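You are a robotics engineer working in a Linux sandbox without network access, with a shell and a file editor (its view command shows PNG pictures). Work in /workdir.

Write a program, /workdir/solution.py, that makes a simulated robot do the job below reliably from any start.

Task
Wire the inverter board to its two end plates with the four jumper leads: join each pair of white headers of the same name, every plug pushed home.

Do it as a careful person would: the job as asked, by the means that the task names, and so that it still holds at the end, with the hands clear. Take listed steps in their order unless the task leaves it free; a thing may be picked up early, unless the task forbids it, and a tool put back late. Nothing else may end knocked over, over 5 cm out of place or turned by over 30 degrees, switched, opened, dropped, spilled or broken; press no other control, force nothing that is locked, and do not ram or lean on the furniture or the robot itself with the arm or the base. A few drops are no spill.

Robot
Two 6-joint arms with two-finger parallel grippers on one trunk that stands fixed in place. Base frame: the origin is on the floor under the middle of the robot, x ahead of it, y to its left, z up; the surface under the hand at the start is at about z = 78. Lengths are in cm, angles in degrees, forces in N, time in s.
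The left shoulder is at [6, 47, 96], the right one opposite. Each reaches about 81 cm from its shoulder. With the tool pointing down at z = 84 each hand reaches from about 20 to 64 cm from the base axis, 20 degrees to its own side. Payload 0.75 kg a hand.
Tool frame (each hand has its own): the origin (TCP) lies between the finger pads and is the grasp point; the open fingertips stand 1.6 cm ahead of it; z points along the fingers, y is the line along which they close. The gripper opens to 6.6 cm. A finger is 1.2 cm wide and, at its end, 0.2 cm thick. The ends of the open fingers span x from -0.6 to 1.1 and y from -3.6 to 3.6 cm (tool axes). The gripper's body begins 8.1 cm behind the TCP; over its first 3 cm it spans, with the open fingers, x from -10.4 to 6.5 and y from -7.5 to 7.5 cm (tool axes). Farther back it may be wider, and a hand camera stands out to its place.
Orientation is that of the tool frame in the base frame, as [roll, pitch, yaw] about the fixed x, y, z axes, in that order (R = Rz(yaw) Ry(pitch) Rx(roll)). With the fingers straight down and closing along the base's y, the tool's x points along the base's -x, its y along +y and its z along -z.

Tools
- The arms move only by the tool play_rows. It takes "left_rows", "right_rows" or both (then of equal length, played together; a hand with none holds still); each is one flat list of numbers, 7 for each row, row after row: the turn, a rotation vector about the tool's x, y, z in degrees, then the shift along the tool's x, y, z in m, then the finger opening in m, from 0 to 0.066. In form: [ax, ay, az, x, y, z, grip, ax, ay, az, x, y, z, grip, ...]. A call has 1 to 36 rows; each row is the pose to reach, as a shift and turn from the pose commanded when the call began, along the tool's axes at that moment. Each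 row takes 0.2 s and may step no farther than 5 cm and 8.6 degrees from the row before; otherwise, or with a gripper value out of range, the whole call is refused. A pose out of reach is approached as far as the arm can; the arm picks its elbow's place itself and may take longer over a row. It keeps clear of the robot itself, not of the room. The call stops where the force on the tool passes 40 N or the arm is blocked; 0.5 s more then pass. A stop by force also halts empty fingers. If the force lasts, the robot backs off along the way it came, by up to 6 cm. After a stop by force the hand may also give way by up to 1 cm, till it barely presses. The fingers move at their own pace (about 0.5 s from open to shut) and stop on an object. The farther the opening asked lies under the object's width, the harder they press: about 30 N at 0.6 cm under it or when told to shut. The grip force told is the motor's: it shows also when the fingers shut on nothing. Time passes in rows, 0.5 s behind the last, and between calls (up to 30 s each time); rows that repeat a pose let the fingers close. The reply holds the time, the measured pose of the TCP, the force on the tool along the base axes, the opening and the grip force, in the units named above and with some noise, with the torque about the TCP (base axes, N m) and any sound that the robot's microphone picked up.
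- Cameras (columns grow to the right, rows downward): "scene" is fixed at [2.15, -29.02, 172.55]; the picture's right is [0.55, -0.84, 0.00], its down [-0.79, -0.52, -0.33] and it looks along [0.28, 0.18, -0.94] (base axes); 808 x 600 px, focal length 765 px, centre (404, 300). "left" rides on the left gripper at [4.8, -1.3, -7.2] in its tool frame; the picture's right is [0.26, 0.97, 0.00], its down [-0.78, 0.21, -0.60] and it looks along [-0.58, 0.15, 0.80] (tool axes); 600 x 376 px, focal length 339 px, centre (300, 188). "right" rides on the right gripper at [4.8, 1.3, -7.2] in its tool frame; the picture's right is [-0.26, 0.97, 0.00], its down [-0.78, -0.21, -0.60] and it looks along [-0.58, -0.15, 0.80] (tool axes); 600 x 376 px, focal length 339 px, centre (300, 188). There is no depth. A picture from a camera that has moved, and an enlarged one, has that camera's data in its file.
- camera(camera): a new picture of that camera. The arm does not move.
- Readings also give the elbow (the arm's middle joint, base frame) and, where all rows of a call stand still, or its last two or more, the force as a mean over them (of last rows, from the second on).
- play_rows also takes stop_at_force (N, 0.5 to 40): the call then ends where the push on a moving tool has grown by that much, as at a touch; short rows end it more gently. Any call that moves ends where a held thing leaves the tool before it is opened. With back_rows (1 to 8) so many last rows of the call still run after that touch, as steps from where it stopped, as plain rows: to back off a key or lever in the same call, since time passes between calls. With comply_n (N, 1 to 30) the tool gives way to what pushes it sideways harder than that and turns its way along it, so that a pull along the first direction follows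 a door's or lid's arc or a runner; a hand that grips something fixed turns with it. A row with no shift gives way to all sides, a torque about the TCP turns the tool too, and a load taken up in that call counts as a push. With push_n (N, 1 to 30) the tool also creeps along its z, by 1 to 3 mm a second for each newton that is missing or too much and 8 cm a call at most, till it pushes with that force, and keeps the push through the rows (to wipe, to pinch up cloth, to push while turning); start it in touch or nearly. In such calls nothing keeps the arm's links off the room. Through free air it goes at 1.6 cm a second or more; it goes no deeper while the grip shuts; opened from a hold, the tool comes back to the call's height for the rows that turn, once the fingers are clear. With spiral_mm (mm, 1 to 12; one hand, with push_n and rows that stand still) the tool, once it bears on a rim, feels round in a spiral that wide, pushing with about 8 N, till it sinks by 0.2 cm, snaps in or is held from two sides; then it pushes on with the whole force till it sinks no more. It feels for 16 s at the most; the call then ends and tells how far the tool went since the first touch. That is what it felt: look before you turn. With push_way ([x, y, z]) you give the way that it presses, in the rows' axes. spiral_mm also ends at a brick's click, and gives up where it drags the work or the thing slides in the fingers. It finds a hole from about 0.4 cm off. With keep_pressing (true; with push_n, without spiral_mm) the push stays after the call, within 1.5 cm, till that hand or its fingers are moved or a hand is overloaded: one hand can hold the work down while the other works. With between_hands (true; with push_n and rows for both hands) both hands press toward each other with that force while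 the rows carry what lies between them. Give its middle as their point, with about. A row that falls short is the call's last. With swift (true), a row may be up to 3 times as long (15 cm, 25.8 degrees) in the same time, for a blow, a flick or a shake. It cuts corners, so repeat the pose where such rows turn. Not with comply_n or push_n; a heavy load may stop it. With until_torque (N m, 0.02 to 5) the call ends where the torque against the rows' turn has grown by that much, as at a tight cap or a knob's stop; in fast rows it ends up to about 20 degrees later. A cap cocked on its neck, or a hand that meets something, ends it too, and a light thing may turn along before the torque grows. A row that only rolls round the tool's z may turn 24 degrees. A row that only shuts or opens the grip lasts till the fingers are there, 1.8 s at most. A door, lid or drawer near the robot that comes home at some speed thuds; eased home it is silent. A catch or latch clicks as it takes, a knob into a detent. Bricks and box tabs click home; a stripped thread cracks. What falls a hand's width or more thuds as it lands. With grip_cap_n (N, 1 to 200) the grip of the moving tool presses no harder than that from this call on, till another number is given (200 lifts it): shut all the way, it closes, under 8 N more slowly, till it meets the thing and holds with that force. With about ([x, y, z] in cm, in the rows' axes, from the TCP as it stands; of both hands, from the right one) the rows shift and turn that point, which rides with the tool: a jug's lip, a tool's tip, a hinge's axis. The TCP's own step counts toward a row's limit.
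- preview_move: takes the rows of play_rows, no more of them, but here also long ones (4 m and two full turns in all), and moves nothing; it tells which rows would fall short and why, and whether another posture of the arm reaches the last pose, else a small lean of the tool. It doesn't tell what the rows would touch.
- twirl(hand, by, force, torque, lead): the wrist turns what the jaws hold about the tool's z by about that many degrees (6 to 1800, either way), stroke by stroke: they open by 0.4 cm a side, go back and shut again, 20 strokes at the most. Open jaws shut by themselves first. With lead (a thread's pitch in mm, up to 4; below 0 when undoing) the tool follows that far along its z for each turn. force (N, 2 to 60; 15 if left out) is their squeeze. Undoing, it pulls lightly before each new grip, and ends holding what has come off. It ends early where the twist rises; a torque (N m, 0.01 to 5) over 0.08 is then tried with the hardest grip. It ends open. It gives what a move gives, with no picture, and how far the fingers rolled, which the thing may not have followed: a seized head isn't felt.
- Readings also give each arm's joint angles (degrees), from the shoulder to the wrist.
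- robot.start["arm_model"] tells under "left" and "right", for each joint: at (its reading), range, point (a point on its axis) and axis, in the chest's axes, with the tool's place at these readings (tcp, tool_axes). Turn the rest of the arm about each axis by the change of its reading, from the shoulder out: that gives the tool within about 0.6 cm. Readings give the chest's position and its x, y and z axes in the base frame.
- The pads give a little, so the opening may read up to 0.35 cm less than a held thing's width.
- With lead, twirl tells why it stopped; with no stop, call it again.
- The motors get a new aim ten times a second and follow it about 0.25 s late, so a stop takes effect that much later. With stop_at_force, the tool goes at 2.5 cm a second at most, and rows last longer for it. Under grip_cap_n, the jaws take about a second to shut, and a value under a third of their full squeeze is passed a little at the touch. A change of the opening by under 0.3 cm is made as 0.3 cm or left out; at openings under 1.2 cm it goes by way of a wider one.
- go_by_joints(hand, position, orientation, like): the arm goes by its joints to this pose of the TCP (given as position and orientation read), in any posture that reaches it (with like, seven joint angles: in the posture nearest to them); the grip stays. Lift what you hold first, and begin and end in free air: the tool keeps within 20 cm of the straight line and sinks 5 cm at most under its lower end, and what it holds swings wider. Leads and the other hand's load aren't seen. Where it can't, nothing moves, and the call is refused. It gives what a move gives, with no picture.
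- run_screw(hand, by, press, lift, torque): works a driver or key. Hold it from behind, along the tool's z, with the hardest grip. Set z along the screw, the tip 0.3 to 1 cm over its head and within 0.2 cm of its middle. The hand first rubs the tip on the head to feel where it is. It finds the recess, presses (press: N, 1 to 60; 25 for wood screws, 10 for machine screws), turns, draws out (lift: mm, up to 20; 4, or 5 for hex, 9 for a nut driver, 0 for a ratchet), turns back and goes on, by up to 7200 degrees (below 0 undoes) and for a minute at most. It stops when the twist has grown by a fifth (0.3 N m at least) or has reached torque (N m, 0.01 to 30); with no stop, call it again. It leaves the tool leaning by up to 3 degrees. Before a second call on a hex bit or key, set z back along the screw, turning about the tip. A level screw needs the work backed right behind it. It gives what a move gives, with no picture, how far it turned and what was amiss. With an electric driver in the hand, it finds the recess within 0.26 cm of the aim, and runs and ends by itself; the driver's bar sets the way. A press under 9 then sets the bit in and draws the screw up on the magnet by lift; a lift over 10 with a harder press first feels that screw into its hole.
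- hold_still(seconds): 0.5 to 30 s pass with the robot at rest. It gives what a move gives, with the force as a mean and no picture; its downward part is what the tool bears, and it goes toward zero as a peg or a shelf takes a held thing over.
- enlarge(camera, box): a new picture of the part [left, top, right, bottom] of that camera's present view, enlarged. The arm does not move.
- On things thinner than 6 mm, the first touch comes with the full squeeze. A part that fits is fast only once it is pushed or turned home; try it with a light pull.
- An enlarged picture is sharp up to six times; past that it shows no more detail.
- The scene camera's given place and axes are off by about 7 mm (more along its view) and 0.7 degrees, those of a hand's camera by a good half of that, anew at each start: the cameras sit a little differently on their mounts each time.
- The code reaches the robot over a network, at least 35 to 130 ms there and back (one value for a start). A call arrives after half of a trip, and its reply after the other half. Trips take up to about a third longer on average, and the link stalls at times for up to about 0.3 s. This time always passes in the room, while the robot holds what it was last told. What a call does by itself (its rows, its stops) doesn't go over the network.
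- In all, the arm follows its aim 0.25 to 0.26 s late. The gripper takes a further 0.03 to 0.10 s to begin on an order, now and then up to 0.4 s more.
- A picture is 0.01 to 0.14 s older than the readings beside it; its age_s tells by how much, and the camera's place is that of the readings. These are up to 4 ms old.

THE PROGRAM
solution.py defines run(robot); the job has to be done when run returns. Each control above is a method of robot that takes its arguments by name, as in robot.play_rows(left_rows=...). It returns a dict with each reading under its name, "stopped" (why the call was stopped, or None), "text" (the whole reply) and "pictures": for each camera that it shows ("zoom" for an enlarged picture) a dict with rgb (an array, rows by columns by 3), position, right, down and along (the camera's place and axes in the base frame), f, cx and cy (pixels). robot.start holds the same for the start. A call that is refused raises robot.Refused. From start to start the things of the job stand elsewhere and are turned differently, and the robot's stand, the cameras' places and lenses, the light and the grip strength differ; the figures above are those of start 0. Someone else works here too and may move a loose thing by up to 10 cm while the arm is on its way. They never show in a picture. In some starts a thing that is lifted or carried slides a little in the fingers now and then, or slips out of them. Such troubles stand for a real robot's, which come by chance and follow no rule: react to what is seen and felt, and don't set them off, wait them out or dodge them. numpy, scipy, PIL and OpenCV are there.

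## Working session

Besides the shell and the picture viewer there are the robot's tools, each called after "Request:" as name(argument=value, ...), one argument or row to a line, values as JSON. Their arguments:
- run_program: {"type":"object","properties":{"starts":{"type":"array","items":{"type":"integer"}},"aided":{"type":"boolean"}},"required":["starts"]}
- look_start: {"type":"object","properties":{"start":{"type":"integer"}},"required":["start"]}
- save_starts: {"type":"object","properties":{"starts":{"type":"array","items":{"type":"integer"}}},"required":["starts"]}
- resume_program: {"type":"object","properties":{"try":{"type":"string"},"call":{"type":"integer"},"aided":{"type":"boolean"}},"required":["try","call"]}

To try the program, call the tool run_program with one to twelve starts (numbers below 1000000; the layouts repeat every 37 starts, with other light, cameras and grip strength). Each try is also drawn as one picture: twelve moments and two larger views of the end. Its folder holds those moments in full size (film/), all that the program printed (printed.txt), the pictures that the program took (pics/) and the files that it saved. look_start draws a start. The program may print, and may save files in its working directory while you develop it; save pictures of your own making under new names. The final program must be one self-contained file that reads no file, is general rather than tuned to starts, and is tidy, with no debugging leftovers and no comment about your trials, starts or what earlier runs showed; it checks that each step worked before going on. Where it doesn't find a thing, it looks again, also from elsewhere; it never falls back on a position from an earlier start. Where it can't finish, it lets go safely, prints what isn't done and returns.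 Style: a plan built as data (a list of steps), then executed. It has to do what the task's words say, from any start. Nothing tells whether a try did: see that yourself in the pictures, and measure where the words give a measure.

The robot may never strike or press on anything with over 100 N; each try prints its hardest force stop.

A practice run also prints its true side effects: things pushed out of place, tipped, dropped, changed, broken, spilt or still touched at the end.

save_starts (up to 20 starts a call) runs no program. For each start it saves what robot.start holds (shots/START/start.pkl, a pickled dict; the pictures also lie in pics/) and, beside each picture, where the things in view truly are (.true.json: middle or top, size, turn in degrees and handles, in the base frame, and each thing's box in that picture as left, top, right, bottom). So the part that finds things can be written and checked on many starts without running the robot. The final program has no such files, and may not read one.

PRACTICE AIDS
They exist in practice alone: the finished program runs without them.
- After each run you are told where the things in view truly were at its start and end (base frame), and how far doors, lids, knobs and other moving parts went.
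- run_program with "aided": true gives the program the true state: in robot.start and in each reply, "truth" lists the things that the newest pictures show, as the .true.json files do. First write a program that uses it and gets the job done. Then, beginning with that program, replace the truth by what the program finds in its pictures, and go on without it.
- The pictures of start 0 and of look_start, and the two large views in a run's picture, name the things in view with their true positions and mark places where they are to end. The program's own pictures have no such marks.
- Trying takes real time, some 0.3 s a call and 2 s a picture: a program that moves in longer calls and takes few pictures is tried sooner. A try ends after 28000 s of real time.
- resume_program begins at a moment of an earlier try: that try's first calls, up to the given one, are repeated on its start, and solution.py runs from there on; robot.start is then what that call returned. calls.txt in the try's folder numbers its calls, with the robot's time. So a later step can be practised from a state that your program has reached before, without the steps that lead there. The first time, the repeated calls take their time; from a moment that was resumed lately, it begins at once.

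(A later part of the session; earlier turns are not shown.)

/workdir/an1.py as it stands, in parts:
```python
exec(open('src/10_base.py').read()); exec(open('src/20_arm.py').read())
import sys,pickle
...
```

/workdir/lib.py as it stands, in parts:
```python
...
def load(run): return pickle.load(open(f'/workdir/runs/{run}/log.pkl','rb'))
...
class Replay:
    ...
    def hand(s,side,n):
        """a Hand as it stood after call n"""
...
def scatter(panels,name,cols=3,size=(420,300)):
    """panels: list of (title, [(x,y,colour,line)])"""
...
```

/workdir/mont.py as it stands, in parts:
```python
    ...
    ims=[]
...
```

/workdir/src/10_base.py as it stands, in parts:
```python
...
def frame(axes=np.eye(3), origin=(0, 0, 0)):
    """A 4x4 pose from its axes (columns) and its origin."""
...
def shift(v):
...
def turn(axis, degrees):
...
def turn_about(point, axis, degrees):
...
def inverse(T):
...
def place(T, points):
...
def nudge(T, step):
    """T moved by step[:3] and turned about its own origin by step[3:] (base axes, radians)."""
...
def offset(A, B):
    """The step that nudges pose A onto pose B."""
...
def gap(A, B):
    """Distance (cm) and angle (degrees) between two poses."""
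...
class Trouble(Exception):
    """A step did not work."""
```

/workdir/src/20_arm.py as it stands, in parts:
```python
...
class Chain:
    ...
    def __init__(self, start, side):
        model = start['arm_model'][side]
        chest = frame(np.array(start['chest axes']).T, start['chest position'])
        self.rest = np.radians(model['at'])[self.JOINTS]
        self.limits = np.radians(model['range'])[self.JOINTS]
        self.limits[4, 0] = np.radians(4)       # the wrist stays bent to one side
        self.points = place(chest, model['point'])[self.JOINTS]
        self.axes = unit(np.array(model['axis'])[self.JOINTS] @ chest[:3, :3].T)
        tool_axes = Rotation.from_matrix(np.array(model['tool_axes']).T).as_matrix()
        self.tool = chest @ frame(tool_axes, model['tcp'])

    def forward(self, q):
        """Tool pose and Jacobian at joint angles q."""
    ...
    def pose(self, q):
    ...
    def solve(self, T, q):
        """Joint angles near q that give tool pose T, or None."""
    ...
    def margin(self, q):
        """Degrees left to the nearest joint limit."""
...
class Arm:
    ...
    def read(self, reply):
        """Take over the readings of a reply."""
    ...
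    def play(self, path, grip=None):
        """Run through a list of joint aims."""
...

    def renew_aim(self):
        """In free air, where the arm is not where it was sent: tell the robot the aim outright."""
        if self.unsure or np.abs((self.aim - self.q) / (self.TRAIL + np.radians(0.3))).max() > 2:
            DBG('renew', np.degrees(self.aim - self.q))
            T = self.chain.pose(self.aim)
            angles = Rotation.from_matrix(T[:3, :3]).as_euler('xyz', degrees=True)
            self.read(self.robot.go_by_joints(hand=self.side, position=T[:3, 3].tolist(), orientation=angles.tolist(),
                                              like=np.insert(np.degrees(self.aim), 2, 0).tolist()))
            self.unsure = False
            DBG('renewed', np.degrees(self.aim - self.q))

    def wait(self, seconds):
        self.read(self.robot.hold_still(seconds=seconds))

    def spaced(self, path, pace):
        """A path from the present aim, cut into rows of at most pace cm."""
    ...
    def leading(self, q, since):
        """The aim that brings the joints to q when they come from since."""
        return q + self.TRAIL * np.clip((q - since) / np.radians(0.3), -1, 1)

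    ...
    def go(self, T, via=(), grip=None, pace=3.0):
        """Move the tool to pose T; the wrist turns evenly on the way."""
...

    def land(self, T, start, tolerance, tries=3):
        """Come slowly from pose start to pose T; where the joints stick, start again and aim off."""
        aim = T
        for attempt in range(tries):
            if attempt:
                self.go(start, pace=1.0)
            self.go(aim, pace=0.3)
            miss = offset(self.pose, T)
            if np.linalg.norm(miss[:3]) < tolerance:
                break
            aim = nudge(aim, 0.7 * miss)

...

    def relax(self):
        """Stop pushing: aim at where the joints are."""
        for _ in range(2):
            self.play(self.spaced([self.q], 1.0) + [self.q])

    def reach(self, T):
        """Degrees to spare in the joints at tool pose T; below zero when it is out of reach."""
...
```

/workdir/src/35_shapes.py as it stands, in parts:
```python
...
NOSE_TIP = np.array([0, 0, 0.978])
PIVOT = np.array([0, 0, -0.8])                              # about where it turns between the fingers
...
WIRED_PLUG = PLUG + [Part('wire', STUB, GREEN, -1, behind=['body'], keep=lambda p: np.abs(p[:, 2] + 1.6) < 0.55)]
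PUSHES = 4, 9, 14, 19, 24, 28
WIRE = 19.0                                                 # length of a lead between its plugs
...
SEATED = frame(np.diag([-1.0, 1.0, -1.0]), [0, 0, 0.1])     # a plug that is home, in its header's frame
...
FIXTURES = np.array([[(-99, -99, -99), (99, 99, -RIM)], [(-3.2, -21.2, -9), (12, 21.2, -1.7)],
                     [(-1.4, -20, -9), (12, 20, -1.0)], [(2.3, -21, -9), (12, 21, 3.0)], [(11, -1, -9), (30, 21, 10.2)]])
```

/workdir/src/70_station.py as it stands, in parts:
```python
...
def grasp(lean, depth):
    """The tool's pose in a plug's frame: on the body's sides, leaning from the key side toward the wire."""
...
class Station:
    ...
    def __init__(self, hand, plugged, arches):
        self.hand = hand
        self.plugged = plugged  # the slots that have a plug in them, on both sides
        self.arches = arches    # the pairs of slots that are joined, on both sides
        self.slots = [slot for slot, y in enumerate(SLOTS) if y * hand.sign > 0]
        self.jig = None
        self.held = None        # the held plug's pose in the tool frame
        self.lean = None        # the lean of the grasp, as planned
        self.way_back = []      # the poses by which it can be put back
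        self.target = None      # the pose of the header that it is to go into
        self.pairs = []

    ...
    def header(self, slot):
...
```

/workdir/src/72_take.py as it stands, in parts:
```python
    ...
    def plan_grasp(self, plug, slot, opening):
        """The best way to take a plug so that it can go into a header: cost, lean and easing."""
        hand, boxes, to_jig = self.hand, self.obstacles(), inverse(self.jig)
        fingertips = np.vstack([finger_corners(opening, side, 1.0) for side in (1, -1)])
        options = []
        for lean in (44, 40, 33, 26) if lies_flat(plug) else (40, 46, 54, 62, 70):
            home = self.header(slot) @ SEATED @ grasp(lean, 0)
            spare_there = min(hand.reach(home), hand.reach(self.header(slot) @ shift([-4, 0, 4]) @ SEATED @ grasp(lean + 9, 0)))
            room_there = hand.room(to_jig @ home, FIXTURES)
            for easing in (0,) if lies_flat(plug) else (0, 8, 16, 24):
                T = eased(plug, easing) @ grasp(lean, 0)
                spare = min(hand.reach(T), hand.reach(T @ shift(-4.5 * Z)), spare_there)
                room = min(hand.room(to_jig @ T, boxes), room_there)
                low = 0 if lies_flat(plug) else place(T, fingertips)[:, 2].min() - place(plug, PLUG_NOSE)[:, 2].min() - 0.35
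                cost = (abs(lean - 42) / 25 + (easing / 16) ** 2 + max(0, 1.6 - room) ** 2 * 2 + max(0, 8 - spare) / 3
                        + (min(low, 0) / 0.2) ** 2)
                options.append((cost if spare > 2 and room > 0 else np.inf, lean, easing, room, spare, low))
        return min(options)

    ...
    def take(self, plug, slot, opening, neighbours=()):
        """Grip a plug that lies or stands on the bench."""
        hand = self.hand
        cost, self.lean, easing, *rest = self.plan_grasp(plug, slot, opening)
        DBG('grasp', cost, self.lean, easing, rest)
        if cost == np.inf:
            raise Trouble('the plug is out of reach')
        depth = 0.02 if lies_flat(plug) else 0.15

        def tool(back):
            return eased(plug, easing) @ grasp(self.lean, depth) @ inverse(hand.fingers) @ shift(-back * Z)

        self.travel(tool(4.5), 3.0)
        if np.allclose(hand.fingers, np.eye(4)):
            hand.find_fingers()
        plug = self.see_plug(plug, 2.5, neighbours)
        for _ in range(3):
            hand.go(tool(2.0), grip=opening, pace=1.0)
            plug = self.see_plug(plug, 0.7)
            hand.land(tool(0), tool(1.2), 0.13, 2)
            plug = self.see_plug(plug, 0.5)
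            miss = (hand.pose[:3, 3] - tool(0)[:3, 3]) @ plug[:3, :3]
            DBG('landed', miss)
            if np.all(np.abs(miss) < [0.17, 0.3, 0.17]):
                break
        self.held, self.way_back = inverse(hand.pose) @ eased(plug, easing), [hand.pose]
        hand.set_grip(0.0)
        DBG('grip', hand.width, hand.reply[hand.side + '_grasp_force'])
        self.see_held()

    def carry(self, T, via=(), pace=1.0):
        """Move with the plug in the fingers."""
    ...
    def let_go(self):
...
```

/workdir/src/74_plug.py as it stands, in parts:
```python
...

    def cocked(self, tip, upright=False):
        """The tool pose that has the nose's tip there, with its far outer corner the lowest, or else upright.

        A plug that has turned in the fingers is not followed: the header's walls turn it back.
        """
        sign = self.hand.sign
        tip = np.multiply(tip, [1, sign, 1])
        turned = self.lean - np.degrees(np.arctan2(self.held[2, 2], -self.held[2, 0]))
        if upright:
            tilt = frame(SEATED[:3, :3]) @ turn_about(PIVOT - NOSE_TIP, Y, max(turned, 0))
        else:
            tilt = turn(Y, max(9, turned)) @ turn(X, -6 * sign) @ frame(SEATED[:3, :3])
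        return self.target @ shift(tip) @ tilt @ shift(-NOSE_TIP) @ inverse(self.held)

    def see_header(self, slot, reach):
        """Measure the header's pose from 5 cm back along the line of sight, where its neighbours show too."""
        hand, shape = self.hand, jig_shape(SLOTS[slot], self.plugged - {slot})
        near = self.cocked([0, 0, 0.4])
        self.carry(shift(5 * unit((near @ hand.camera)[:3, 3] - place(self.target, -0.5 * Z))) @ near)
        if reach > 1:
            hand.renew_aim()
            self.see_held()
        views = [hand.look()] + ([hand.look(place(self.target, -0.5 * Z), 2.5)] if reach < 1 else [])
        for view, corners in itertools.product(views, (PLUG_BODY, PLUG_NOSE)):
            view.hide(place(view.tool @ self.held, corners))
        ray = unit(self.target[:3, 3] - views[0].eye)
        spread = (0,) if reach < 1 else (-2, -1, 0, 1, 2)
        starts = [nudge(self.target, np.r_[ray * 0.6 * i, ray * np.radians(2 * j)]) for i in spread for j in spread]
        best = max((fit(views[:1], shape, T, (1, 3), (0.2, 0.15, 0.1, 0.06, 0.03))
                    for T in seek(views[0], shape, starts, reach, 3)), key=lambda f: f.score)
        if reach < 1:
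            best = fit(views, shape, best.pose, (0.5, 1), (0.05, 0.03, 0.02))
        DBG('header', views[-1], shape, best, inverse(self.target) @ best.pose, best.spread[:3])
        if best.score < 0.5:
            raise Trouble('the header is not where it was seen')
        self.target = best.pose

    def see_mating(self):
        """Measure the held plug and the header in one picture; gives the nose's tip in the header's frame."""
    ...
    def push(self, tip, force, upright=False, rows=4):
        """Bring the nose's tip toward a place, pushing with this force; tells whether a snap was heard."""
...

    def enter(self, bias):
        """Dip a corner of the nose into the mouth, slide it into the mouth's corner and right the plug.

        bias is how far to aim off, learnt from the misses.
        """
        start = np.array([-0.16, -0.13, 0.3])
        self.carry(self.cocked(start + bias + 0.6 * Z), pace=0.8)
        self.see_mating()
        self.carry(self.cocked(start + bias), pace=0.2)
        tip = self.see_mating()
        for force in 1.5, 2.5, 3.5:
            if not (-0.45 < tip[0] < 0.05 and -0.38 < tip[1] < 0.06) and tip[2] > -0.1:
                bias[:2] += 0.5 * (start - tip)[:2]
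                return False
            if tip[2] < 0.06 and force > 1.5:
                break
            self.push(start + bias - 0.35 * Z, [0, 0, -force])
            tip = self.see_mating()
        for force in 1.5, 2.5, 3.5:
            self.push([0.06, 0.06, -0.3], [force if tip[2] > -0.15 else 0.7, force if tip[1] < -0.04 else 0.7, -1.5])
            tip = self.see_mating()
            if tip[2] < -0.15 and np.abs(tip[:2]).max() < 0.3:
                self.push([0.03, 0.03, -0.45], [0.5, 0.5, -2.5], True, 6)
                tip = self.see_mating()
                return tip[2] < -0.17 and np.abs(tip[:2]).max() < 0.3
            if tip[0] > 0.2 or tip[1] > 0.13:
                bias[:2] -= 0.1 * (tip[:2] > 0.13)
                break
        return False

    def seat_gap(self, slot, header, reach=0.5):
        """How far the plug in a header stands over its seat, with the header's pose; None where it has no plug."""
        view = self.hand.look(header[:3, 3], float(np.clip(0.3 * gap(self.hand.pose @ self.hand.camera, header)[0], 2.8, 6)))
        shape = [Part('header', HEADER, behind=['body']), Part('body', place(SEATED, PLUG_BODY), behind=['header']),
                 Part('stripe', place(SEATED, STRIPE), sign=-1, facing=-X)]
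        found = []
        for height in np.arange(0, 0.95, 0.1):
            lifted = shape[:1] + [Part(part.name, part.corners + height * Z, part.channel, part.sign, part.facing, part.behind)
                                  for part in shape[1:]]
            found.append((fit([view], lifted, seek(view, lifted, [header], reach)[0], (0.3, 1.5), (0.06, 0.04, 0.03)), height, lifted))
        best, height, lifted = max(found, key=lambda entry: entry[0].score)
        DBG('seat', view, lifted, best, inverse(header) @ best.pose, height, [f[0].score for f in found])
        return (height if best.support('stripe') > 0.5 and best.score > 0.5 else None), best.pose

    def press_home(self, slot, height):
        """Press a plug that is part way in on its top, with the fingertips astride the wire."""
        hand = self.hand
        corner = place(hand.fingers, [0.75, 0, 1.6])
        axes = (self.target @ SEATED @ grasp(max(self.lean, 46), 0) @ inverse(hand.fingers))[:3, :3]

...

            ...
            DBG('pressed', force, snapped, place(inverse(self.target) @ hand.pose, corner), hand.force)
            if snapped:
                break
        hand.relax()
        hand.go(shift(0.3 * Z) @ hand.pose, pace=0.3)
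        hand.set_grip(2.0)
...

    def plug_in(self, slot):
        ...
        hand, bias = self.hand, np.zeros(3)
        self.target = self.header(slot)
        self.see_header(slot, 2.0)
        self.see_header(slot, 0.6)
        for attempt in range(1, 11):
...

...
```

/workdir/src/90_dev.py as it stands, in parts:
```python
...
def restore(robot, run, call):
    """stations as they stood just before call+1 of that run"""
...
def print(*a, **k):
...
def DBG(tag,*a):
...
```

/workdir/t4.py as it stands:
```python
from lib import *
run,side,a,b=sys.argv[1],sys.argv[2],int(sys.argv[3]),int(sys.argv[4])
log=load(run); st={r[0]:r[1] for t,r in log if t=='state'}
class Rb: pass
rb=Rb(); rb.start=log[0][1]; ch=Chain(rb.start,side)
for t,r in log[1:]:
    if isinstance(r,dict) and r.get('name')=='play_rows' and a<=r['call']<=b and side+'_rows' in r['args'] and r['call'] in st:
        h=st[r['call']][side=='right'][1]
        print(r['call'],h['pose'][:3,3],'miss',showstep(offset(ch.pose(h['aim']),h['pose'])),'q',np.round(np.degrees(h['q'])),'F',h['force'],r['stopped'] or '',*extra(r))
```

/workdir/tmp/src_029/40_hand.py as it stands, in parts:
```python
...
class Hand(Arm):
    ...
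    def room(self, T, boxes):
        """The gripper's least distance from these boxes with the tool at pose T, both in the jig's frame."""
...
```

```bash
cd /workdir && cut -c1-170 runs/030_start0/trace.txt | sed -n '/TROUBLE at 161/,$p' | grep -v "mating"; echo; cut -c1-170 runs/030_start1/trace.txt | grep -v mating | sed -n '3,78p'
```

```text
TROUBLE at 161 the plug in the fingers cannot be made out
[176] jig 0.84 [ 38.02 -12.93  81.53   0.54   0.03   2.27]
[180] face 0.98 [ 37.39 -11.93  81.3    0.24   0.01   2.39]
[180] votes [0. 0.]
[184] face 0.92 [ 37.66 -12.27  81.5    0.35  -0.36   2.21]
[184] votes [ 1.69 -0.09]
[(7, 5), (6, 4)]
[192] jig 0.97 [ 37.49 -12.81  81.57  -0.03  -1.08   2.22]
[192] leads 6 [(array([ -8., -22.]), 2, 0.81, 0), (array([ -6., -17.]), 2, 0.79, 0), (array([-8., 12.]), 1, 0.0, 0)]
[192] options [(0.48, array([ -5.27, -31.94])), (1.13, array([-10.09, -11.75])), (0.44, array([ -4.04, -27.19])), (1.09, array([-8.79, -6.99]))]
[192] grasp 0.08 40 0 [ 1.7  15.71  0.  ]
[194] fingers 0.94 [ 0.43  0.41 -0.74 -0.08 -0.19  0.14]
[195] plug 0.94 [ 0.45  0.45 -0.14 -0.2  -1.24 -0.66]
[197] plug 0.94 [ 0.04 -0.01  0.02 -0.03 -0.04 -0.03]
[201] plug 0.94 [0.02 0.03 0.07 0.01 0.11 0.12]
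[201] landed [-0.01 -0.24 -0.08]
[202] grip 0.95 30.1
[203] held 0.92 [ 0.   -0.25  0.02  0.13 -0.03  0.26]
[207] truth [([35.6, -19.3, 79.1], -122.0, 23), ([32.8, -31.4, 86.5], -90.0, 15)]
[210] held 0.93 [ 0.03 -0.    0.02  0.34  3.87  0.02]
[211] header 0.91 [-0.95 -0.04  0.34 -0.09 -0.36  0.75] [0.09 0.01 0.07]
[214] header 0.97 [-0.07 -0.07 -0.11 -0.45 -0.18 -0.2 ] [0.03 0.   0.02]
[216] tip [-0.14  0.22  0.73] [ 5.84  9.42 -0.61] 0.96 36 [-7.5 -4.2  3.3]
[218] tip [-0.04  0.05  0.1 ] [ 5.76  9.14 -0.32] 0.93 36 [2.7 2.  4.5]
[220] tip [-0.05 -0.   -0.14] [ 5.95  8.94 -0.49] 0.92 36 [2.3 0.1 7.9]
[222] tip [-0.06  0.01 -0.26] [ 5.33 13.46 -0.77] 0.91 31 [-8.5 -3.4  7.6]
[224] tip [-0.05 -0.   -0.33] [ 0.59 12.91 -0.05] 0.92 27 [4.7 1.9 4.6]
[225] pushed 4 False
[226] tip [-0.08  0.   -0.42] [-0.41 13.66 -0.37] 0.93 25 [-7.1 -4.5 21.3]
[227] pushed 9 False
[228] tip [-0.11  0.   -0.42] [-0.38 13.81 -0.25] 0.92 25 [-1.1  0.5 19.9]
[229] pushed 14 False
[230] tip [-0.14  0.   -0.51] [ 0.58 12.34  0.06] 0.92 27 [ 0.2 -2.  21.7]
[231] pushed 19 True
[236] seat 0.87 [-0.    0.05 -0.    0.25  2.09 -0.35] 0.1 [0.78 0.87 0.76 0.61 0.56 0.56 0.54 0.51 0.47 0.45]
[237] truth [([35.6, -17.7, 79.0], -102.0, 44)]
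[240] jig 0.93 [ 37.15 -12.01  81.06  -0.11  -1.98   2.21] [4 5 6 7]
[241] ends [(array([ 34.29, -16.84,  79.4 ]), array([-0.3 ,  0.55, -0.78]), array([-0.94, -0.05,  0.33]), 0.76)] [-3.11 -4.71 -1.57]
[241] grasp 0.08 40 0 [1.85 8.13 0.38]
[244] renew [-0.17  0.22 -0.31 -2.23 -0.38  2.28]
[245] renewed [ 0.02 -0.17 -0.3  -1.07  0.04  0.78]
[246] plug 0.87 [-0.21  0.27 -0.64  2.19  9.33  0.36]
TROUBLE at 246 the right hand cannot reach [ 34.1 -19.6  82.1]
[7]

[12] votes [0. 0.]
[16] face 0.81 [39.03 -3.71 81.26 -3.31  0.3   2.78]
[16] votes [ 0.03 -1.11]
[(0, 2), (1, 3)]
[23] jig 0.76 [40.29 -3.76 81.8  -2.3  -1.47  2.61]
[23] leads 6 [(array([-5., 16.]), 2, 0.81, 0), (array([-11.,  15.]), 2, 0.73, 0)]
[23] options [(0.7, array([-3.2 , 26.52])), (1.26, array([-7.06,  6.09])), (0.63, array([-10.31,  25.29])), (1.17, array([-11.7 ,   4.49]))]
[23] grasp 0.08 40 0 [ 1.68 29.93  0.  ]
[25] fingers 0.97 [ 0.11  0.24  0.58  0.22 -0.18  0.14]
[26] plug 0.91 [-1.22  0.24  1.09 -0.21 -2.83 -1.94]
[28] plug 0.94 [ 0.2  -0.03  0.07  0.88 -0.28 -0.16]
[32] plug 0.95 [ 0.04  0.05  0.01 -0.15  0.39  0.3 ]
[32] landed [0.04 0.04 0.02]
[33] grip 0.94 32.6
[34] held 0.93 [ 0.08  0.03  0.02 -0.04  0.18 -0.14]
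[38] truth [([31.8, 13.7, 87.3], -87.0, 18), ([33.9, 1.9, 79.1], -69.0, 21)]
[41] held 0.94 [ 0.02 -0.01  0.1   0.35  0.4  -0.07]
[42] header 0.91 [-0.27  0.42 -0.57 -3.18  0.31 -0.71] [0.06 0.02 0.05]
[45] header 0.95 [ 0.01  0.1  -0.04 -0.38  1.93 -0.73] [0.01 0.   0.01]
[47] tip [-0.3  -0.11  0.69] [-5.75  8.79 -0.01] 0.96 39 [-5.4  7.2  4.6]
[49] tip [-0.23 -0.11  0.24] [-5.92  9.3   0.72] 0.95 39 [-4.9  8.7  2.7]
[51] tip [-0.07 -0.3   0.04] [-6.21  9.08  0.36] 0.95 39 [ 0.2 -1.4  8.8]
[53] tip [-0.01 -0.24  0.04] [-6.37 10.04  0.08] 0.95 37 [-1.9 -2.1  7.9]
[55] tip [0.   0.02 0.02] [-5.54 10.77  0.96] 0.95 35 [-4.4  0.8  9.7]
[57] tip [ 0.04  0.01 -0.  ] [-5.56 10.6   1.06] 0.93 34 [-5.3 -0.5 10.7]
[62] tip [-0.19 -0.19  1.08] [-6.22  9.    0.86] 0.95 34 [ 5.9 -8.4 -7.2]
[64] tip [-0.17 -0.16  0.34] [-6.25  9.01  0.63] 0.94 33 [-0.8 -2.8  3.7]
[66] tip [-0.13 -0.19  0.  ] [-6.17  9.01  0.27] 0.95 33 [-0.9 -0.4  6.4]
[68] tip [ 0.03  0.01 -0.14] [-6.59  9.58  0.09] 0.95 33 [-4.4 -0.2  5.3]
[70] tip [ 0.05  0.01 -0.19] [-6.25  9.1   0.24] 0.95 33 [-8.1  9.1  8. ]
[72] tip [ 0.03  0.01 -0.24] [-0.3   7.25 -0.06] 0.94 32 [-0.8  5.1  5.8]
[73] pushed 4 False
[74] tip [ 0.02  0.01 -0.48] [-0.13  7.18  0.15] 0.95 32 [-2.4  7.7 12.7]
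[75] pushed 9 False
[76] tip [ 0.02  0.01 -0.55] [-0.03  7.25 -0.01] 0.94 32 [ 1.2  1.  12.3]
[77] pushed 14 False
[78] tip [ 0.03  0.02 -0.61] [-0.51  6.39 -0.03] 0.95 33 [ 3.4  1.  13.9]
[79] pushed 19 True
[84] seat 0.86 [-0.06 -0.01 -0.04 -0.03  0.15  0.49] 0.0 [0.86 0.8  0.73 0.7  0.68 0.63 0.54 0.51 0.5  0.49]
[85] truth []
[88] jig 0.92 [38.3  -3.42 80.39 -3.43  0.16  2.  ] [0 1 2 3]
[89] ends [(array([35.  ,  0.75, 78.74]), array([-0.42, -0.64, -0.65]), array([-0.89,  0.15,  0.42]), 0.91)] [-3.14  4.37 -1.4 ]
[89] grasp 0.33 40 8 [ 2.37 13.22  0.41]
[90] renew [-0.23  0.23 -0.44  1.16 -0.36 -1.03]
[91] renewed [-0.24 -0.35 -0.38  0.76 -0.18 -1.03]
[92] plug 0.92 [-0.18 -0.5   0.34  3.6  -0.63  1.27]
[94] plug 0.94 [ 0.03 -0.03 -0.13  0.14  0.21 -0.1 ]
[98] plug 0.38 [ 0.01 -0.45  0.44  9.85  9.06  3.51]
TROUBLE at 98 the plug is not where it was seen
[105] jig 0.93 [40.5  -3.83 79.66 -1.71  0.17 -3.37]
[109] face 0.97 [40.   -3.23 80.65  0.37 -0.86 -2.64]
[109] votes [0. 0.]
[113] face 0.94 [39.77 -3.29 80.24 -0.44 -0.05 -2.68]
[113] votes [ 1.59 -0.18]
[(7, 5), (6, 4)]
[120] jig 0.97 [40.96 -4.79 79.46 -1.67 -0.34 -3.34]
[120] leads 7 [(array([ -5., -15.]), 2, 0.86, 0), (array([-12., -14.]), 2, 0.85, 0), (array([-5., 18.]), 2, 0.59, 0)]
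[120] options [(1.16, array([ -2.28, -24.97])), (1.19, array([-8.47, -5.15])), (1.19, array([-12.35,  -3.35])), (0.69, array([-12.15, -24.11]))]
[120] grasp 0.08 40 0 [ 1.8  33.77  0.  ]
[122] fingers 0.92 [-0.01  0.17  0.28 -0.01 -0.34 -0.38]
[123] plug 0.88 [ 0.1  -0.53  0.59  1.01  2.34  2.97]
[125] plug 0.94 [-0.01  0.02 -0.05  0.13 -0.24 -0.39]
[129] plug 0.94 [-0.02  0.06 -0.05  0.01  0.03 -0.05]
[129] landed [ 0.09 -0.03 -0.09]
[130] grip 0.92 32.6
[131] held 0.92 [ 0.   -0.04 -0.06 -0.26  0.4   0.04]
[135] truth [([35.3, 0.6, 79.0], -78.0, 52), ([34.5, -9.4, 79.1], -122.0, 19), ([31.4, -21.3, 86.2], -91.0, 18)]
[138] held 0.85 [ 0.   -0.    0.    0.48  0.05 -0.39]
[139] header 0.94 [ 0.4   0.58  0.46  0.79 -0.81 -0.21] [0.08 0.01 0.06]
[142] header 0.68 [ 0.13  0.08 -0.02  0.6   0.02  0.85] [0.02 0.01 0.02]
[144] tip [-0.04  0.19  0.95] [ 6.23  9.03 -1.15] 0.95 39 [-5.2 -5.3  4.1]
[146] tip [-0.26  0.22  0.25] [ 6.17  9.52 -0.91] 0.95 39 [0.7 0.9 4.6]
[148] tip [-0.18  0.25  0.06] [ 6.21  9.15 -0.64] 0.95 39 [-1.8 -1.2  9.7]
[150] tip [-0.17  0.25  0.06] [ 6.15  9.35 -0.63] 0.95 39 [-1.9 -0.6  9.3]
[152] tip [-0.05  0.23  0.06] [ 6.51 12.36 -0.58] 0.95 35 [-7.3 -2.  15.3]
[154] tip [-0.09  0.2   0.08] [ 6.31 12.56 -0.96] 0.95 31 [-3.6  3.4 11.5]
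```

```bash
cd /workdir && python3 mont.py tmp/a.png 3 0.75 runs/030_start0/dbg_230_mating.jpg runs/030_start0/dbg_236_seat.jpg runs/030_start1/dbg_084_seat.jpg runs/030_start1/dbg_092_plug.jpg runs/030_start1/dbg_094_plug.jpg runs/030_start1/dbg_098_plug.jpg runs/030_start0/dbg_047_header.jpg runs/030_start0/dbg_057_mating.jpg runs/030_start1/dbg_142_header.jpg; python3 t4.py 030_start1 left 90 98 | cut -c1-200
```

```text
90 [33.34  4.27 84.78] miss [-0.15  0.24 -0.06  0.55 -0.23  0.02] q [ 61.  24. 106. -27.  21. 101.] F [-4.5  8.9  2.9] 
93 [34.13  3.3  81.76] miss [-0.36  0.55 -0.81  0.94  0.74  0.27] q [ 60.  29. 106. -36.  14. 111.] F [-3.7  6.5  4.6] 
95 [34.91  2.33 80.94] miss [-0.4   0.34 -0.09  0.49  0.37  0.13] q [ 60.  32. 103. -35.  14. 110.] F [-10.6  16.3  13.6] 
96 [34.37  3.01 81.01] miss [-0.18  0.32 -1.75  1.5   1.16  0.06] q [ 60.  30. 105. -33.  15. 108.] F [  5.3 -10.7  -9. ] 
97 [34.96  2.46 81.09] miss [-0.54  0.65 -0.29  1.02  0.54  0.09] q [ 60.  31. 103. -36.  14. 110.] F [-14.3  21.   17.2] 
```

View /workdir/tmp/a.png

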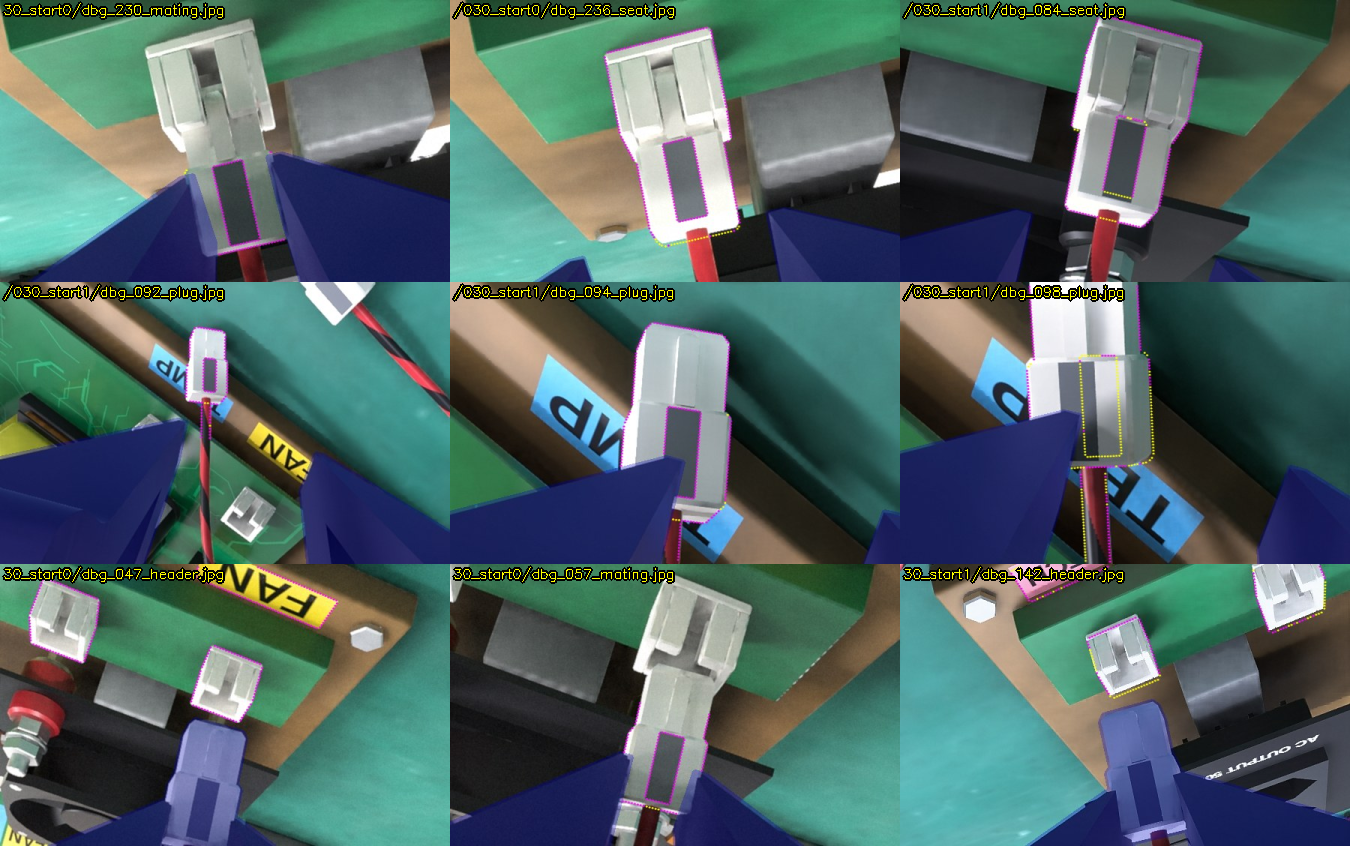

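```bash
cd /workdir && cat > t7.py <<'EOF'
from lib import *
rows=[]
for run in ('029_start0','029_start1','030_start0','030_start1'):
    log=load(run); st={r[0]:r[1] for t,r in log if t=='state'}
    renewed={'left':False,'right':False}
    for t,r in log[1:]:
        if not isinstance(r,dict): continue
        if r.get('name')=='go_by_joints': renewed[r['args']['hand']]=True
        if r.get('name')=='play_rows' and r['call'] in st and not (run=='029_start0' and r['call']>276):
            side='left' if 'left_rows' in r['args'] else 'right'; i=side=='right'
            if renewed[side]: continue
            a,b=st[r['call']-1][i],st[r['call']][i]
            S,h=b; h0=a[1]
            z=None
            if S['held'] is not None and S['target'] is not None:
                z=place(inverse(S['target'])@h['pose']@S['held'],NOSE_TIP)
            free=z is not None and 0.15<z[2]<5 and abs(z[1])<1.5
            if free: rows.append((run[2]+run[-1],i,r['call'],np.degrees(h['q']-h0['q']),np.degrees(h['aim']-h['q']),np.degrees(h0['aim']-h0['q']),np.degrees(h['aim']-h0['aim'])))
P=[]
keys=sorted({(r[0],r[1]) for r in rows})
for j in range(6):
    P.append((f'j{j+1}: aim-q vs dq (clip 2)',[([np.clip(r[3][j],-2,2) for r in rows if r[:2]==k],[r[4][j] for r in rows if r[:2]==k]) for k in keys]))
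scatter(P,'tmp/a.png'); print(keys,len(rows))
EOF
python3 t7.py
```

```text
[('00', False), ('00', True), ('01', False), ('01', True), ('90', False), ('90', True), ('91', False)] 144
```

View /workdir/tmp/a.png

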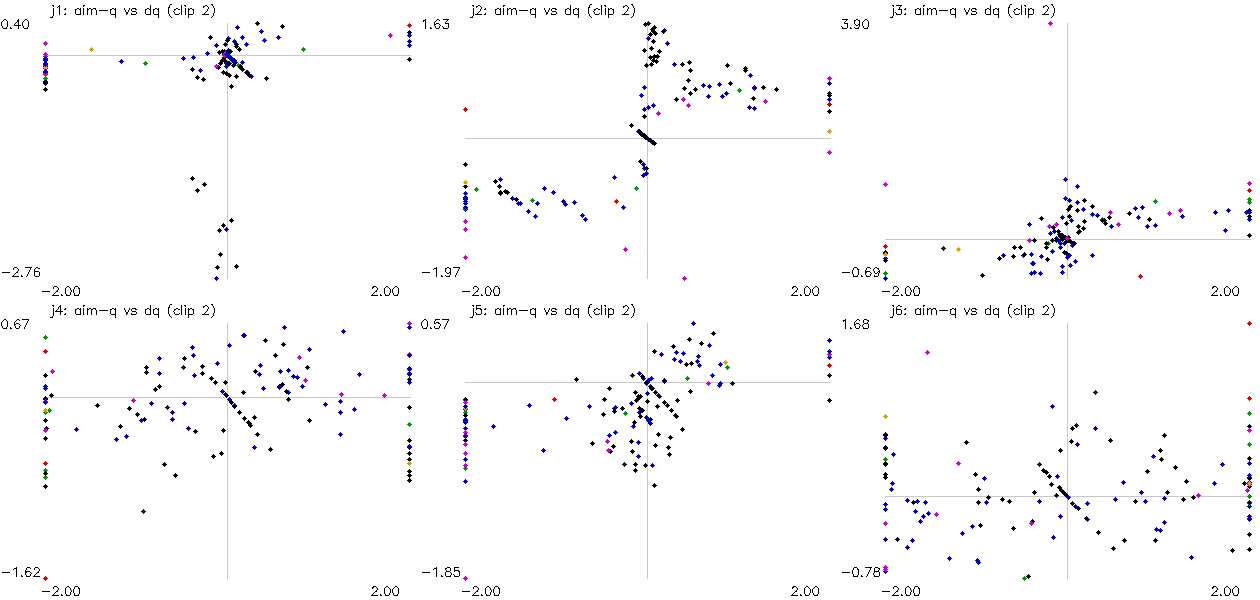

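```bash
cd /workdir && python3 - <<'EOF'
def sub(path, old, new, count=1):
    s=open(path).read()
    assert s.count(old)>=1, (path, old)
    open(path,'w').write(s.replace(old,new,count))
def between(path,a,b,new):
    s=open(path).read(); i=s.index(a); j=s.index(b,i) if b else len(s)
    open(path,'w').write(s[:i]+new+s[j:])
A='src/20_arm.py'
sub(A,"np.radians(4)       #","np.radians(1)       #")
between(A,"    def renew_aim","    def wait",'''    def renew_aim(self):
        """In free air, where the arm is not where it was sent: swing it to and fro to find the robot's own aim."""
        distance, angle = gap(self.pose, self.chain.pose(self.aim))
        if self.unsure or distance > 1.2 or angle > 2.5:
            middle, trails = self.aim, []
            for swing in -1, 1, -1:
                self.play([middle + swing * 1.6 * self.TRAIL] * 2)
                trails.append(self.aim - self.q)
            DBG('renew', distance, angle, np.degrees(np.mean(trails[1:], 0)))
            self.aim, self.unsure = self.aim - np.mean(trails[1:], 0), False
            self.play([middle] * 2)

''')
between(A,"    def land(self","    def relax",'''    def land(self, T, start):
        """Come slowly from pose start to pose T, aiming off by what the first half of the way has shown."""
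        half = nudge(start, offset(start, T) / 2)
        self.go(half, pace=0.5)
        self.go(shift(0.7 * offset(self.pose, half)[:3]) @ T, pace=0.3)

    def bear(self, T, force, point, rows=4):
        """Aim at pose T, which is near, and beyond it so far that a point of the tool pushes with this force."""
        start = self.pose @ shift(point)
        step = offset(start, T @ shift(point))
        path = [self.q]
        for share in np.arange(1, rows + 1) / rows:
            path.append(self.chain.solve(nudge(start, share * step) @ shift(-point), path[-1]))
            if path[-1] is None or self.chain.margin(path[-1]) < 0:
                raise Trouble(f'the {self.side} hand cannot reach {np.round(T[:3, 3], 1)}')
        J = self.chain.forward(path[-1])[1]
        torques = (J[:3] + np.cross(J[3:].T, T[:3, :3] @ point).T).T @ force / 100
        beyond = self.leading(path[-1], self.q) - path[-1] + torques / self.STIFFNESS
        aims = np.array(path[1:]) + np.linspace(self.aim - self.q, beyond, rows + 1)[1:]
        self.unsure |= self.chain.margin(aims[-1]) < 1
        return self.play(self.spaced(aims, 2.0) + [aims[-1]] * 2)

''')
sub(A,"np.radians(0.3), -1, 1)","np.radians(0.2), -1, 1)")
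T='src/72_take.py'
sub(T,"hand.land(tool(0), tool(1.2), 0.13, 2)","hand.land(tool(0), tool(2.0))")
sub(T,"max(0, 8 - spare) / 3\n                        + (min(low, 0) / 0.2) ** 2)","(min(low, 0) / 0.2) ** 2\n                        + (max(0, 18 - spare) / 10) ** 2)")
P='src/74_plug.py'
between(P,"    def cocked","    def see_header",'''    def cocked(self, tip, upright=False):
        """The tool pose that has the nose's tip there, with its far outer corner the lowest, or else upright.

        Where the plug has turned in the fingers, the tool follows it no farther than its least lean.
        """
        sign = self.hand.sign
        tip = np.multiply(tip, [1, sign, 1])
        short = self.least_lean - np.degrees(np.arctan2(self.held[2, 2], -self.held[2, 0]))
        if upright:
            tilt = frame(SEATED[:3, :3]) @ turn_about(PIVOT - NOSE_TIP, Y, max(short, 0))
        else:
            tilt = turn(Y, max(TILT[0], short)) @ turn(X, -TILT[1] * sign) @ frame(SEATED[:3, :3])
        return self.target @ shift(tip) @ tilt @ shift(-NOSE_TIP) @ inverse(self.held)

    def find_least_lean(self):
        """The flattest that the tool may lie with the plug in the header."""
        for lean in range(20, 70, 2):
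            T = self.target @ SEATED @ grasp(lean, 0)
            if self.hand.reach(T) > 6 and self.hand.room(inverse(self.jig) @ T, FIXTURES) > 0.5:
                return lean
        raise Trouble('the header is out of reach')

''')
between(P,"    def enter","    def seat_gap",'''    def enter(self, bias):
        """Dip a corner of the nose into the mouth, slide it to the mouth's corner, let it sink and right the plug.

        bias is how far to aim off, learnt from the misses.
        """
        start = np.array([-0.14, -0.04, 0.0])
        self.carry(self.cocked(start + bias + 0.8 * Z), pace=0.8)
        self.see_mating()
        self.push(start + bias, [0, 0, -1.0], rows=5)
        tip = self.see_mating()
        if tip[2] > 0.15:
            self.push(start + bias - 0.1 * Z, [0, 0, -2.0])
            tip = self.see_mating()
        for force in 1.5, 2.0, 2.5, 3.0:
            if tip[2] < -0.15 and np.abs(tip[:2]).max() < 0.3:
                break
            if not (-0.45 < tip[0] < 0.13 and -0.3 < tip[1] < 0.1):
                bias[:2] += 0.4 * (start - tip)[:2]
                return False
            self.push([0.02, 0, -0.1], [force * (tip[0] < 0.0), force * (tip[1] < -0.06), -0.7], rows=3)
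            self.push([0, 0, -0.3], [0, 0, -2.0], rows=2)
            tip = self.see_mating()
        if tip[2] > -0.15 and np.abs(tip[:2]).max() > 0.1:
            return False
        self.push([0, 0, -0.4], [0, 0, -2.5], True, 6)
        tip = self.see_mating()
        return tip[2] < -0.17 and np.abs(tip[:2]).max() < 0.3

''')
sub(P,"        self.target = self.header(slot)\n","        self.target = self.header(slot)\n        self.least_lean = self.find_least_lean()\n")
sub(P,"""            if snapped:
                break
            self.see_mating()
        self.let_go()""","""            self.see_mating()
            if snapped:
                break
        self.let_go()""")
sub('src/35_shapes.py',"PUSHES =","TILT = [9, 6]\nPUSHES =")
sub('src/70_station.py',"        self.way_back = []  ","        self.least_lean = None\n        self.way_back = []  ")
EOF
cat > mkenter.sh <<'EOF'
# mkenter.sh RUN CALL SIDE
cat > exp.py <<E
@dev
def run(robot):
    S=restore(robot,'$1',$2); s=S[$3]; hand=s.hand
    s.least_lean=s.find_least_lean(); print('least',s.least_lean)
    rng=np.random.default_rng(1)
    for tilt in ${4:-[(9,6),(9,12)]}:
        TILT[:]=tilt; bias=np.zeros(3); out=[]
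        for k in range(${5:-7}):
            n=robot.n; ok=s.enter(bias); DBG('result',ok)
            out.append(('+' if ok else '-')+f"{robot.n-n}/{np.degrees(np.arctan2(s.held[2, 2], -s.held[2, 0])):.0f}")
            hand.relax(); s.carry(shift(1.0*Z)@hand.pose,pace=0.4)
        print(tilt,*out,bias)
E
./build.sh
EOF
bash mkenter.sh 030_start0 47 0
```

```text
(no output)
```

Request:
resume_program(
  try="030_start0",
  call=47,
)

```text
start 0: the program ran to its end; ended at 242 s after 182 calls; force stops 0; side effects: jumper a is still touched; picture: runs/031_start0/film.png
truly, at the start (base frame, cm): jumper lead middle [28.3, 3.2, 78.2]; white jumper plug middle [27.5, 13.7, 78.4], turned -176.0 degrees; white jumper plug middle [29.1, -7.2, 78.4], turned 4.0 degrees; jumper lead middle [31.2, -34.7, 78.2]; white jumper plug middle [28.7, -24.5, 78.4], turned -167.0 degrees; white jumper plug middle [33.6, -44.9, 78.4], turned 13.0 degrees; jumper lead middle [30.4, -0.9, 78.2]; white jumper plug middle [29.8, 9.6, 78.4], turned -177.0 degrees; white jumper plug middle [31.0, -11.4, 78.4], turned 3.0 degrees; jumper lead middle [32.4, -29.9, 78.2]; white jumper plug middle [30.0, -19.7, 78.4], turned -167.0 degrees; white jumper plug middle [34.8, -40.1, 78.4], turned 13.0 degrees; wiring chart middle [53.1, -3.5, 84.2], turned -90.0 degrees; fan plate of the leaning inverter of the left stac middle [61.4, 1.1, 79.8], turned -90.0 degrees; ink pad middle [59.0, 13.8, 78.8], turned -90.0 degrees; fan rotor of the leaning inverter of the left stac middle [62.7, 1.1, 80.4], turned to 0.0 degrees (shut 0.0, open 360.0)
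truly, at the end (base frame, cm): jumper lead middle [38.7, -0.1, 84.3]; white jumper plug middle [38.6, 5.4, 82.3], turned -88.0 degrees; white jumper plug middle [35.8, -7.4, 79.0], turned -73.0 degrees; jumper lead middle [31.2, -34.7, 78.2]; white jumper plug middle [28.7, -24.5, 78.4], turned -167.0 degrees; white jumper plug middle [33.6, -44.9, 78.4], turned 13.0 degrees; jumper lead middle [30.4, -0.9, 78.2]; white jumper plug middle [29.8, 9.6, 78.4], turned -177.0 degrees; white jumper plug middle [31.0, -11.4, 78.4], turned 3.0 degrees; jumper lead middle [32.4, -29.9, 78.2]; white jumper plug middle [30.0, -19.7, 78.4], turned -167.0 degrees; white jumper plug middle [34.8, -40.1, 78.4], turned 13.0 degrees; wiring chart middle [53.1, -3.5, 84.2], turned -90.0 degrees; ink pad middle [59.0, 13.8, 78.8], turned -90.0 degrees; fan plate of the leaning inverter of the left stac middle [61.4, 1.1, 79.8], turned -90.0 degrees; terminal knob middle [58.5, -7.8, 79.1], turned -90.0 degrees
truly, parts that move: fan rotor of the leaning inverter of the left stac turns from 0 (shut) to 360 (open) degrees: 0 at the start, 0 to 0 on the way, 0 at the end; red rocker switch of the inverter in work turns from -11 (shut) to 11 (open) degrees: -11 at the start, -11 to -11 on the way, -11 at the end
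least 22
(9, 6) +9/36 -4/40 +12/40 +9/40 +9/40 +9/44 +9/45 [-0.   -0.06  0.  ]
(9, 12) +12/43 +12/45 +12/47 +15/46 +12/48 +12/48 -4/49 [-0.01 -0.06  0.  ]
```

```bash
cd /workdir; grep -v mating runs/031_start0/trace.txt | cut -c1-90 | head -50; bash mkenter.sh 030_start0 214 1 "[(9,6),(12,6)]"
```

```text
least 22
[49] tip [-0.12  0.09  0.73] [-5.51  8.7   0.25] 0.95 39 [-4.7  8.1  4.6]
[51] tip [-0.12 -0.19  0.01] [-6.11  9.17  0.31] 0.95 38 [-4.2  5.8  5.8]
[54] tip [-0.02  0.   -0.25] [-4.4  10.38  1.26] 0.94 37 [-3.2  3.9  9.4]
[56] tip [-0.02  0.   -0.3 ] [-0.35 -0.18  0.07] 0.94 36 [-0.5  6.1  8.9]
[56] result True
[61] tip [0.08 0.21 0.68] [-7.96  4.81  0.43] 0.95 41 [  3.9 -12.2  -6.7]
[63] tip [-0.14  0.12  0.06] [-5.46  9.15  0.45] 0.95 40 [-5.6  8.8  4.8]
[63] result False
[68] tip [ 0.04 -0.02  0.68] [-5.82  8.6   0.66] 0.96 40 [-4.6  9.   3.3]
[70] tip [-0.07  0.01 -0.02] [-5.87  9.05  0.54] 0.95 40 [0.8 1.8 4.1]
[73] tip [ 0.03  0.   -0.13] [-5.99  9.01  0.6 ] 0.95 40 [-2.3  2.5  7.9]
[76] tip [ 0.03  0.   -0.2 ] [-6.    8.9   0.29] 0.95 40 [-2.8  1.6  9.1]
[78] tip [ 0.02  0.01 -0.29] [-0.03 -0.04  0.47] 0.95 40 [-2.5  9.6  6.2]
[78] result True
[83] tip [-0.08  0.1   0.53] [-6.68  7.   -0.37] 0.95 42 [  4.9 -12.1  -6.1]
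[85] tip [-0.05  0.01 -0.03] [-5.45  9.2   1.01] 0.95 41 [-5.3 11.2  4.9]
[88] tip [ 0.02  0.01 -0.18] [-5.68 10.06  1.08] 0.95 40 [-1.5  3.2  7.3]
[90] tip [ 0.05  0.01 -0.31] [-0.03 -0.2   0.35] 0.95 40 [-3.9  9.   7.9]
[90] result True
[95] tip [-0.    0.14  0.57] [-6.76  6.46  0.22] 0.96 43 [  5.  -10.6  -6.7]
[97] tip [-0.23  0.07  0.03] [-5.89  9.15  0.53] 0.93 42 [-4.6  7.   4.5]
[100] tip [ 0.02  0.01 -0.21] [-5.06 10.89  1.12] 0.95 40 [ 1.1 -1.1  7.4]
[102] tip [ 0.04  0.01 -0.31] [-0.02 -0.41  0.28] 0.95 40 [-1.3  3.9  8.8]
[102] result True
[107] tip [0.1  0.23 0.49] [-7.36  5.25  0.09] 0.96 44 [  5.5 -12.1  -6.1]
[109] tip [-0.04  0.01 -0.03] [-5.7   9.14  1.07] 0.93 44 [-4.4 10.9  2.3]
[112] tip [ 0.03  0.01 -0.24] [-5.57  9.03  0.45] 0.95 44 [-4.6  7.3  8.1]
[114] tip [ 0.05  0.01 -0.3 ] [0.58 0.   0.36] 0.95 44 [-5.3 11.4  7.8]
[114] result True
[119] tip [-0.05  0.15  0.67] [-6.33  7.09 -0.02] 0.96 45 [  5.2 -13.2  -6.5]
[121] tip [-0.09  0.01 -0.04] [-5.5   9.14  0.82] 0.94 45 [-6.  11.2  4.7]
[124] tip [ 0.02  0.01 -0.18] [-5.84  9.08  0.66] 0.95 45 [-0.3  1.2  6.7]
[126] tip [ 0.07  0.01 -0.35] [ 1.01 -0.08  0.91] 0.95 45 [-5.5 12.   8.6]
[126] result True
(9, 6) +9/36 -4/40 +12/40 +9/40 +9/40 +9/44 +9/45 [-0.   -0.06  0.  ]
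[131] tip [-0.13  0.15  0.67] [-11.69   7.84   0.98] 0.95 46 [  5.3 -13.   -5.2]
[133] tip [-0.18 -0.09  0.01] [-12.01   9.34   1.02] 0.94 45 [-5.   8.8  6.6]
[136] tip [ 0.08 -0.01 -0.14] [-12.53  10.05   0.88] 0.94 44 [-0.8  4.4  8.3]
[139] tip [ 0.06 -0.01 -0.18] [-11.71   9.41   0.68] 0.95 43 [-2.6  3.3  7.3]
[141] tip [ 0.06  0.01 -0.32] [-0.11  0.06  0.45] 0.95 43 [-3.   8.7  7.5]
[141] result True
[146] tip [-0.19  0.16  0.58] [-13.03   6.94   1.56] 0.95 45 [  5.5 -12.3  -6.3]
[148] tip [-0.11 -0.05 -0.01] [-11.79   9.02   1.1 ] 0.95 45 [-5.8 10.2  3.7]
[151] tip [ 0.08 -0.   -0.13] [-11.51   8.78   1.73] 0.94 45 [-0.5  1.1  8.8]
[154] tip [ 0.07 -0.02 -0.21] [-12.27   8.99   0.7 ] 0.94 45 [ 5.3 -9.2  2.2]
[156] tip [ 0.03  0.01 -0.28] [-1.13 -0.53 -0.2 ] 0.95 45 [-4.8 11.5  6.7]
[156] result True
[161] tip [-0.08  0.21  0.4 ] [-10.53   7.68   2.13] 0.93 47 [  5.4 -12.9  -5.7]
[163] tip [-0.27  0.06  0.03] [-11.74   8.78   1.21] 0.93 47 [ 4.  -9.  -1.1]
```

Request:
resume_program(
  try="030_start0",
  call=214,
)

```text
start 0: the program ran to its end; ended at 407 s after 180 calls; force stops 0; side effects: jumper b is still touched; picture: runs/032_start0/film.png
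truly, at the start (base frame, cm): jumper lead middle [28.3, 3.2, 78.2]; white jumper plug middle [27.5, 13.7, 78.4], turned -176.0 degrees; white jumper plug middle [29.1, -7.2, 78.4], turned 4.0 degrees; jumper lead middle [31.2, -34.7, 78.2]; white jumper plug middle [28.7, -24.5, 78.4], turned -167.0 degrees; white jumper plug middle [33.6, -44.9, 78.4], turned 13.0 degrees; jumper lead middle [30.4, -0.9, 78.2]; white jumper plug middle [29.8, 9.6, 78.4], turned -177.0 degrees; white jumper plug middle [31.0, -11.4, 78.4], turned 3.0 degrees; jumper lead middle [32.4, -29.9, 78.2]; white jumper plug middle [30.0, -19.7, 78.4], turned -167.0 degrees; white jumper plug middle [34.8, -40.1, 78.4], turned 13.0 degrees; wiring chart middle [53.1, -3.5, 84.2], turned -90.0 degrees; fan plate of the leaning inverter of the left stac middle [61.4, 1.1, 79.8], turned -90.0 degrees; ink pad middle [59.0, 13.8, 78.8], turned -90.0 degrees; fan rotor of the leaning inverter of the left stac middle [62.7, 1.1, 80.4], turned to 0.0 degrees (shut 0.0, open 360.0)
truly, at the end (base frame, cm): jumper lead middle [29.8, 4.4, 78.4]; white jumper plug middle [26.6, 13.1, 79.1], turned -123.0 degrees; white jumper plug middle [32.4, -5.6, 78.6], turned 22.0 degrees; jumper lead middle [31.2, -34.7, 78.2]; white jumper plug middle [28.7, -24.5, 78.4], turned -167.0 degrees; white jumper plug middle [33.6, -44.9, 78.4], turned 13.0 degrees; jumper lead middle [30.4, -0.9, 78.2]; white jumper plug middle [30.0, 9.6, 78.4], turned -179.0 degrees; white jumper plug middle [31.0, -11.4, 78.4], turned 3.0 degrees; jumper lead middle [39.6, -25.0, 83.9]; white jumper plug middle [35.8, -17.8, 79.0], turned -114.0 degrees; white jumper plug middle [39.1, -31.1, 82.2], turned -90.0 degrees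; route card middle [53.8, -23.0, 78.1], turned -87.0 degrees; red rocker switch of the inverter in work middle [61.8, -38.3, 79.8], turned to -11.0 degrees (shut -11.0, open 11.0); outlet plate of the inverter in work middle [63.8, -41.5, 79.1], turned 90.0 degrees; terminal knob middle [58.5, -12.6, 79.1], turned -90.0 degrees
truly, parts that move: fan rotor of the leaning inverter of the left stac turns from 0 (shut) to 360 (open) degrees: 0 at the start, 0 to 0 on the way, 0 at the end; red rocker switch of the inverter in work turns from -11 (shut) to 11 (open) degrees: -11 at the start, -11 to -11 on the way, -11 at the end
least 34
(9, 6) -7/35 +6/33 +9/32 +8/34 +12/23 +9/20 +9/22 [-0.12  0.03  0.  ]
(12, 6) -15/19 -15/14 -9/18 -12/17 -9/16 -9/17 +9/16 [0. 0. 0.]
```

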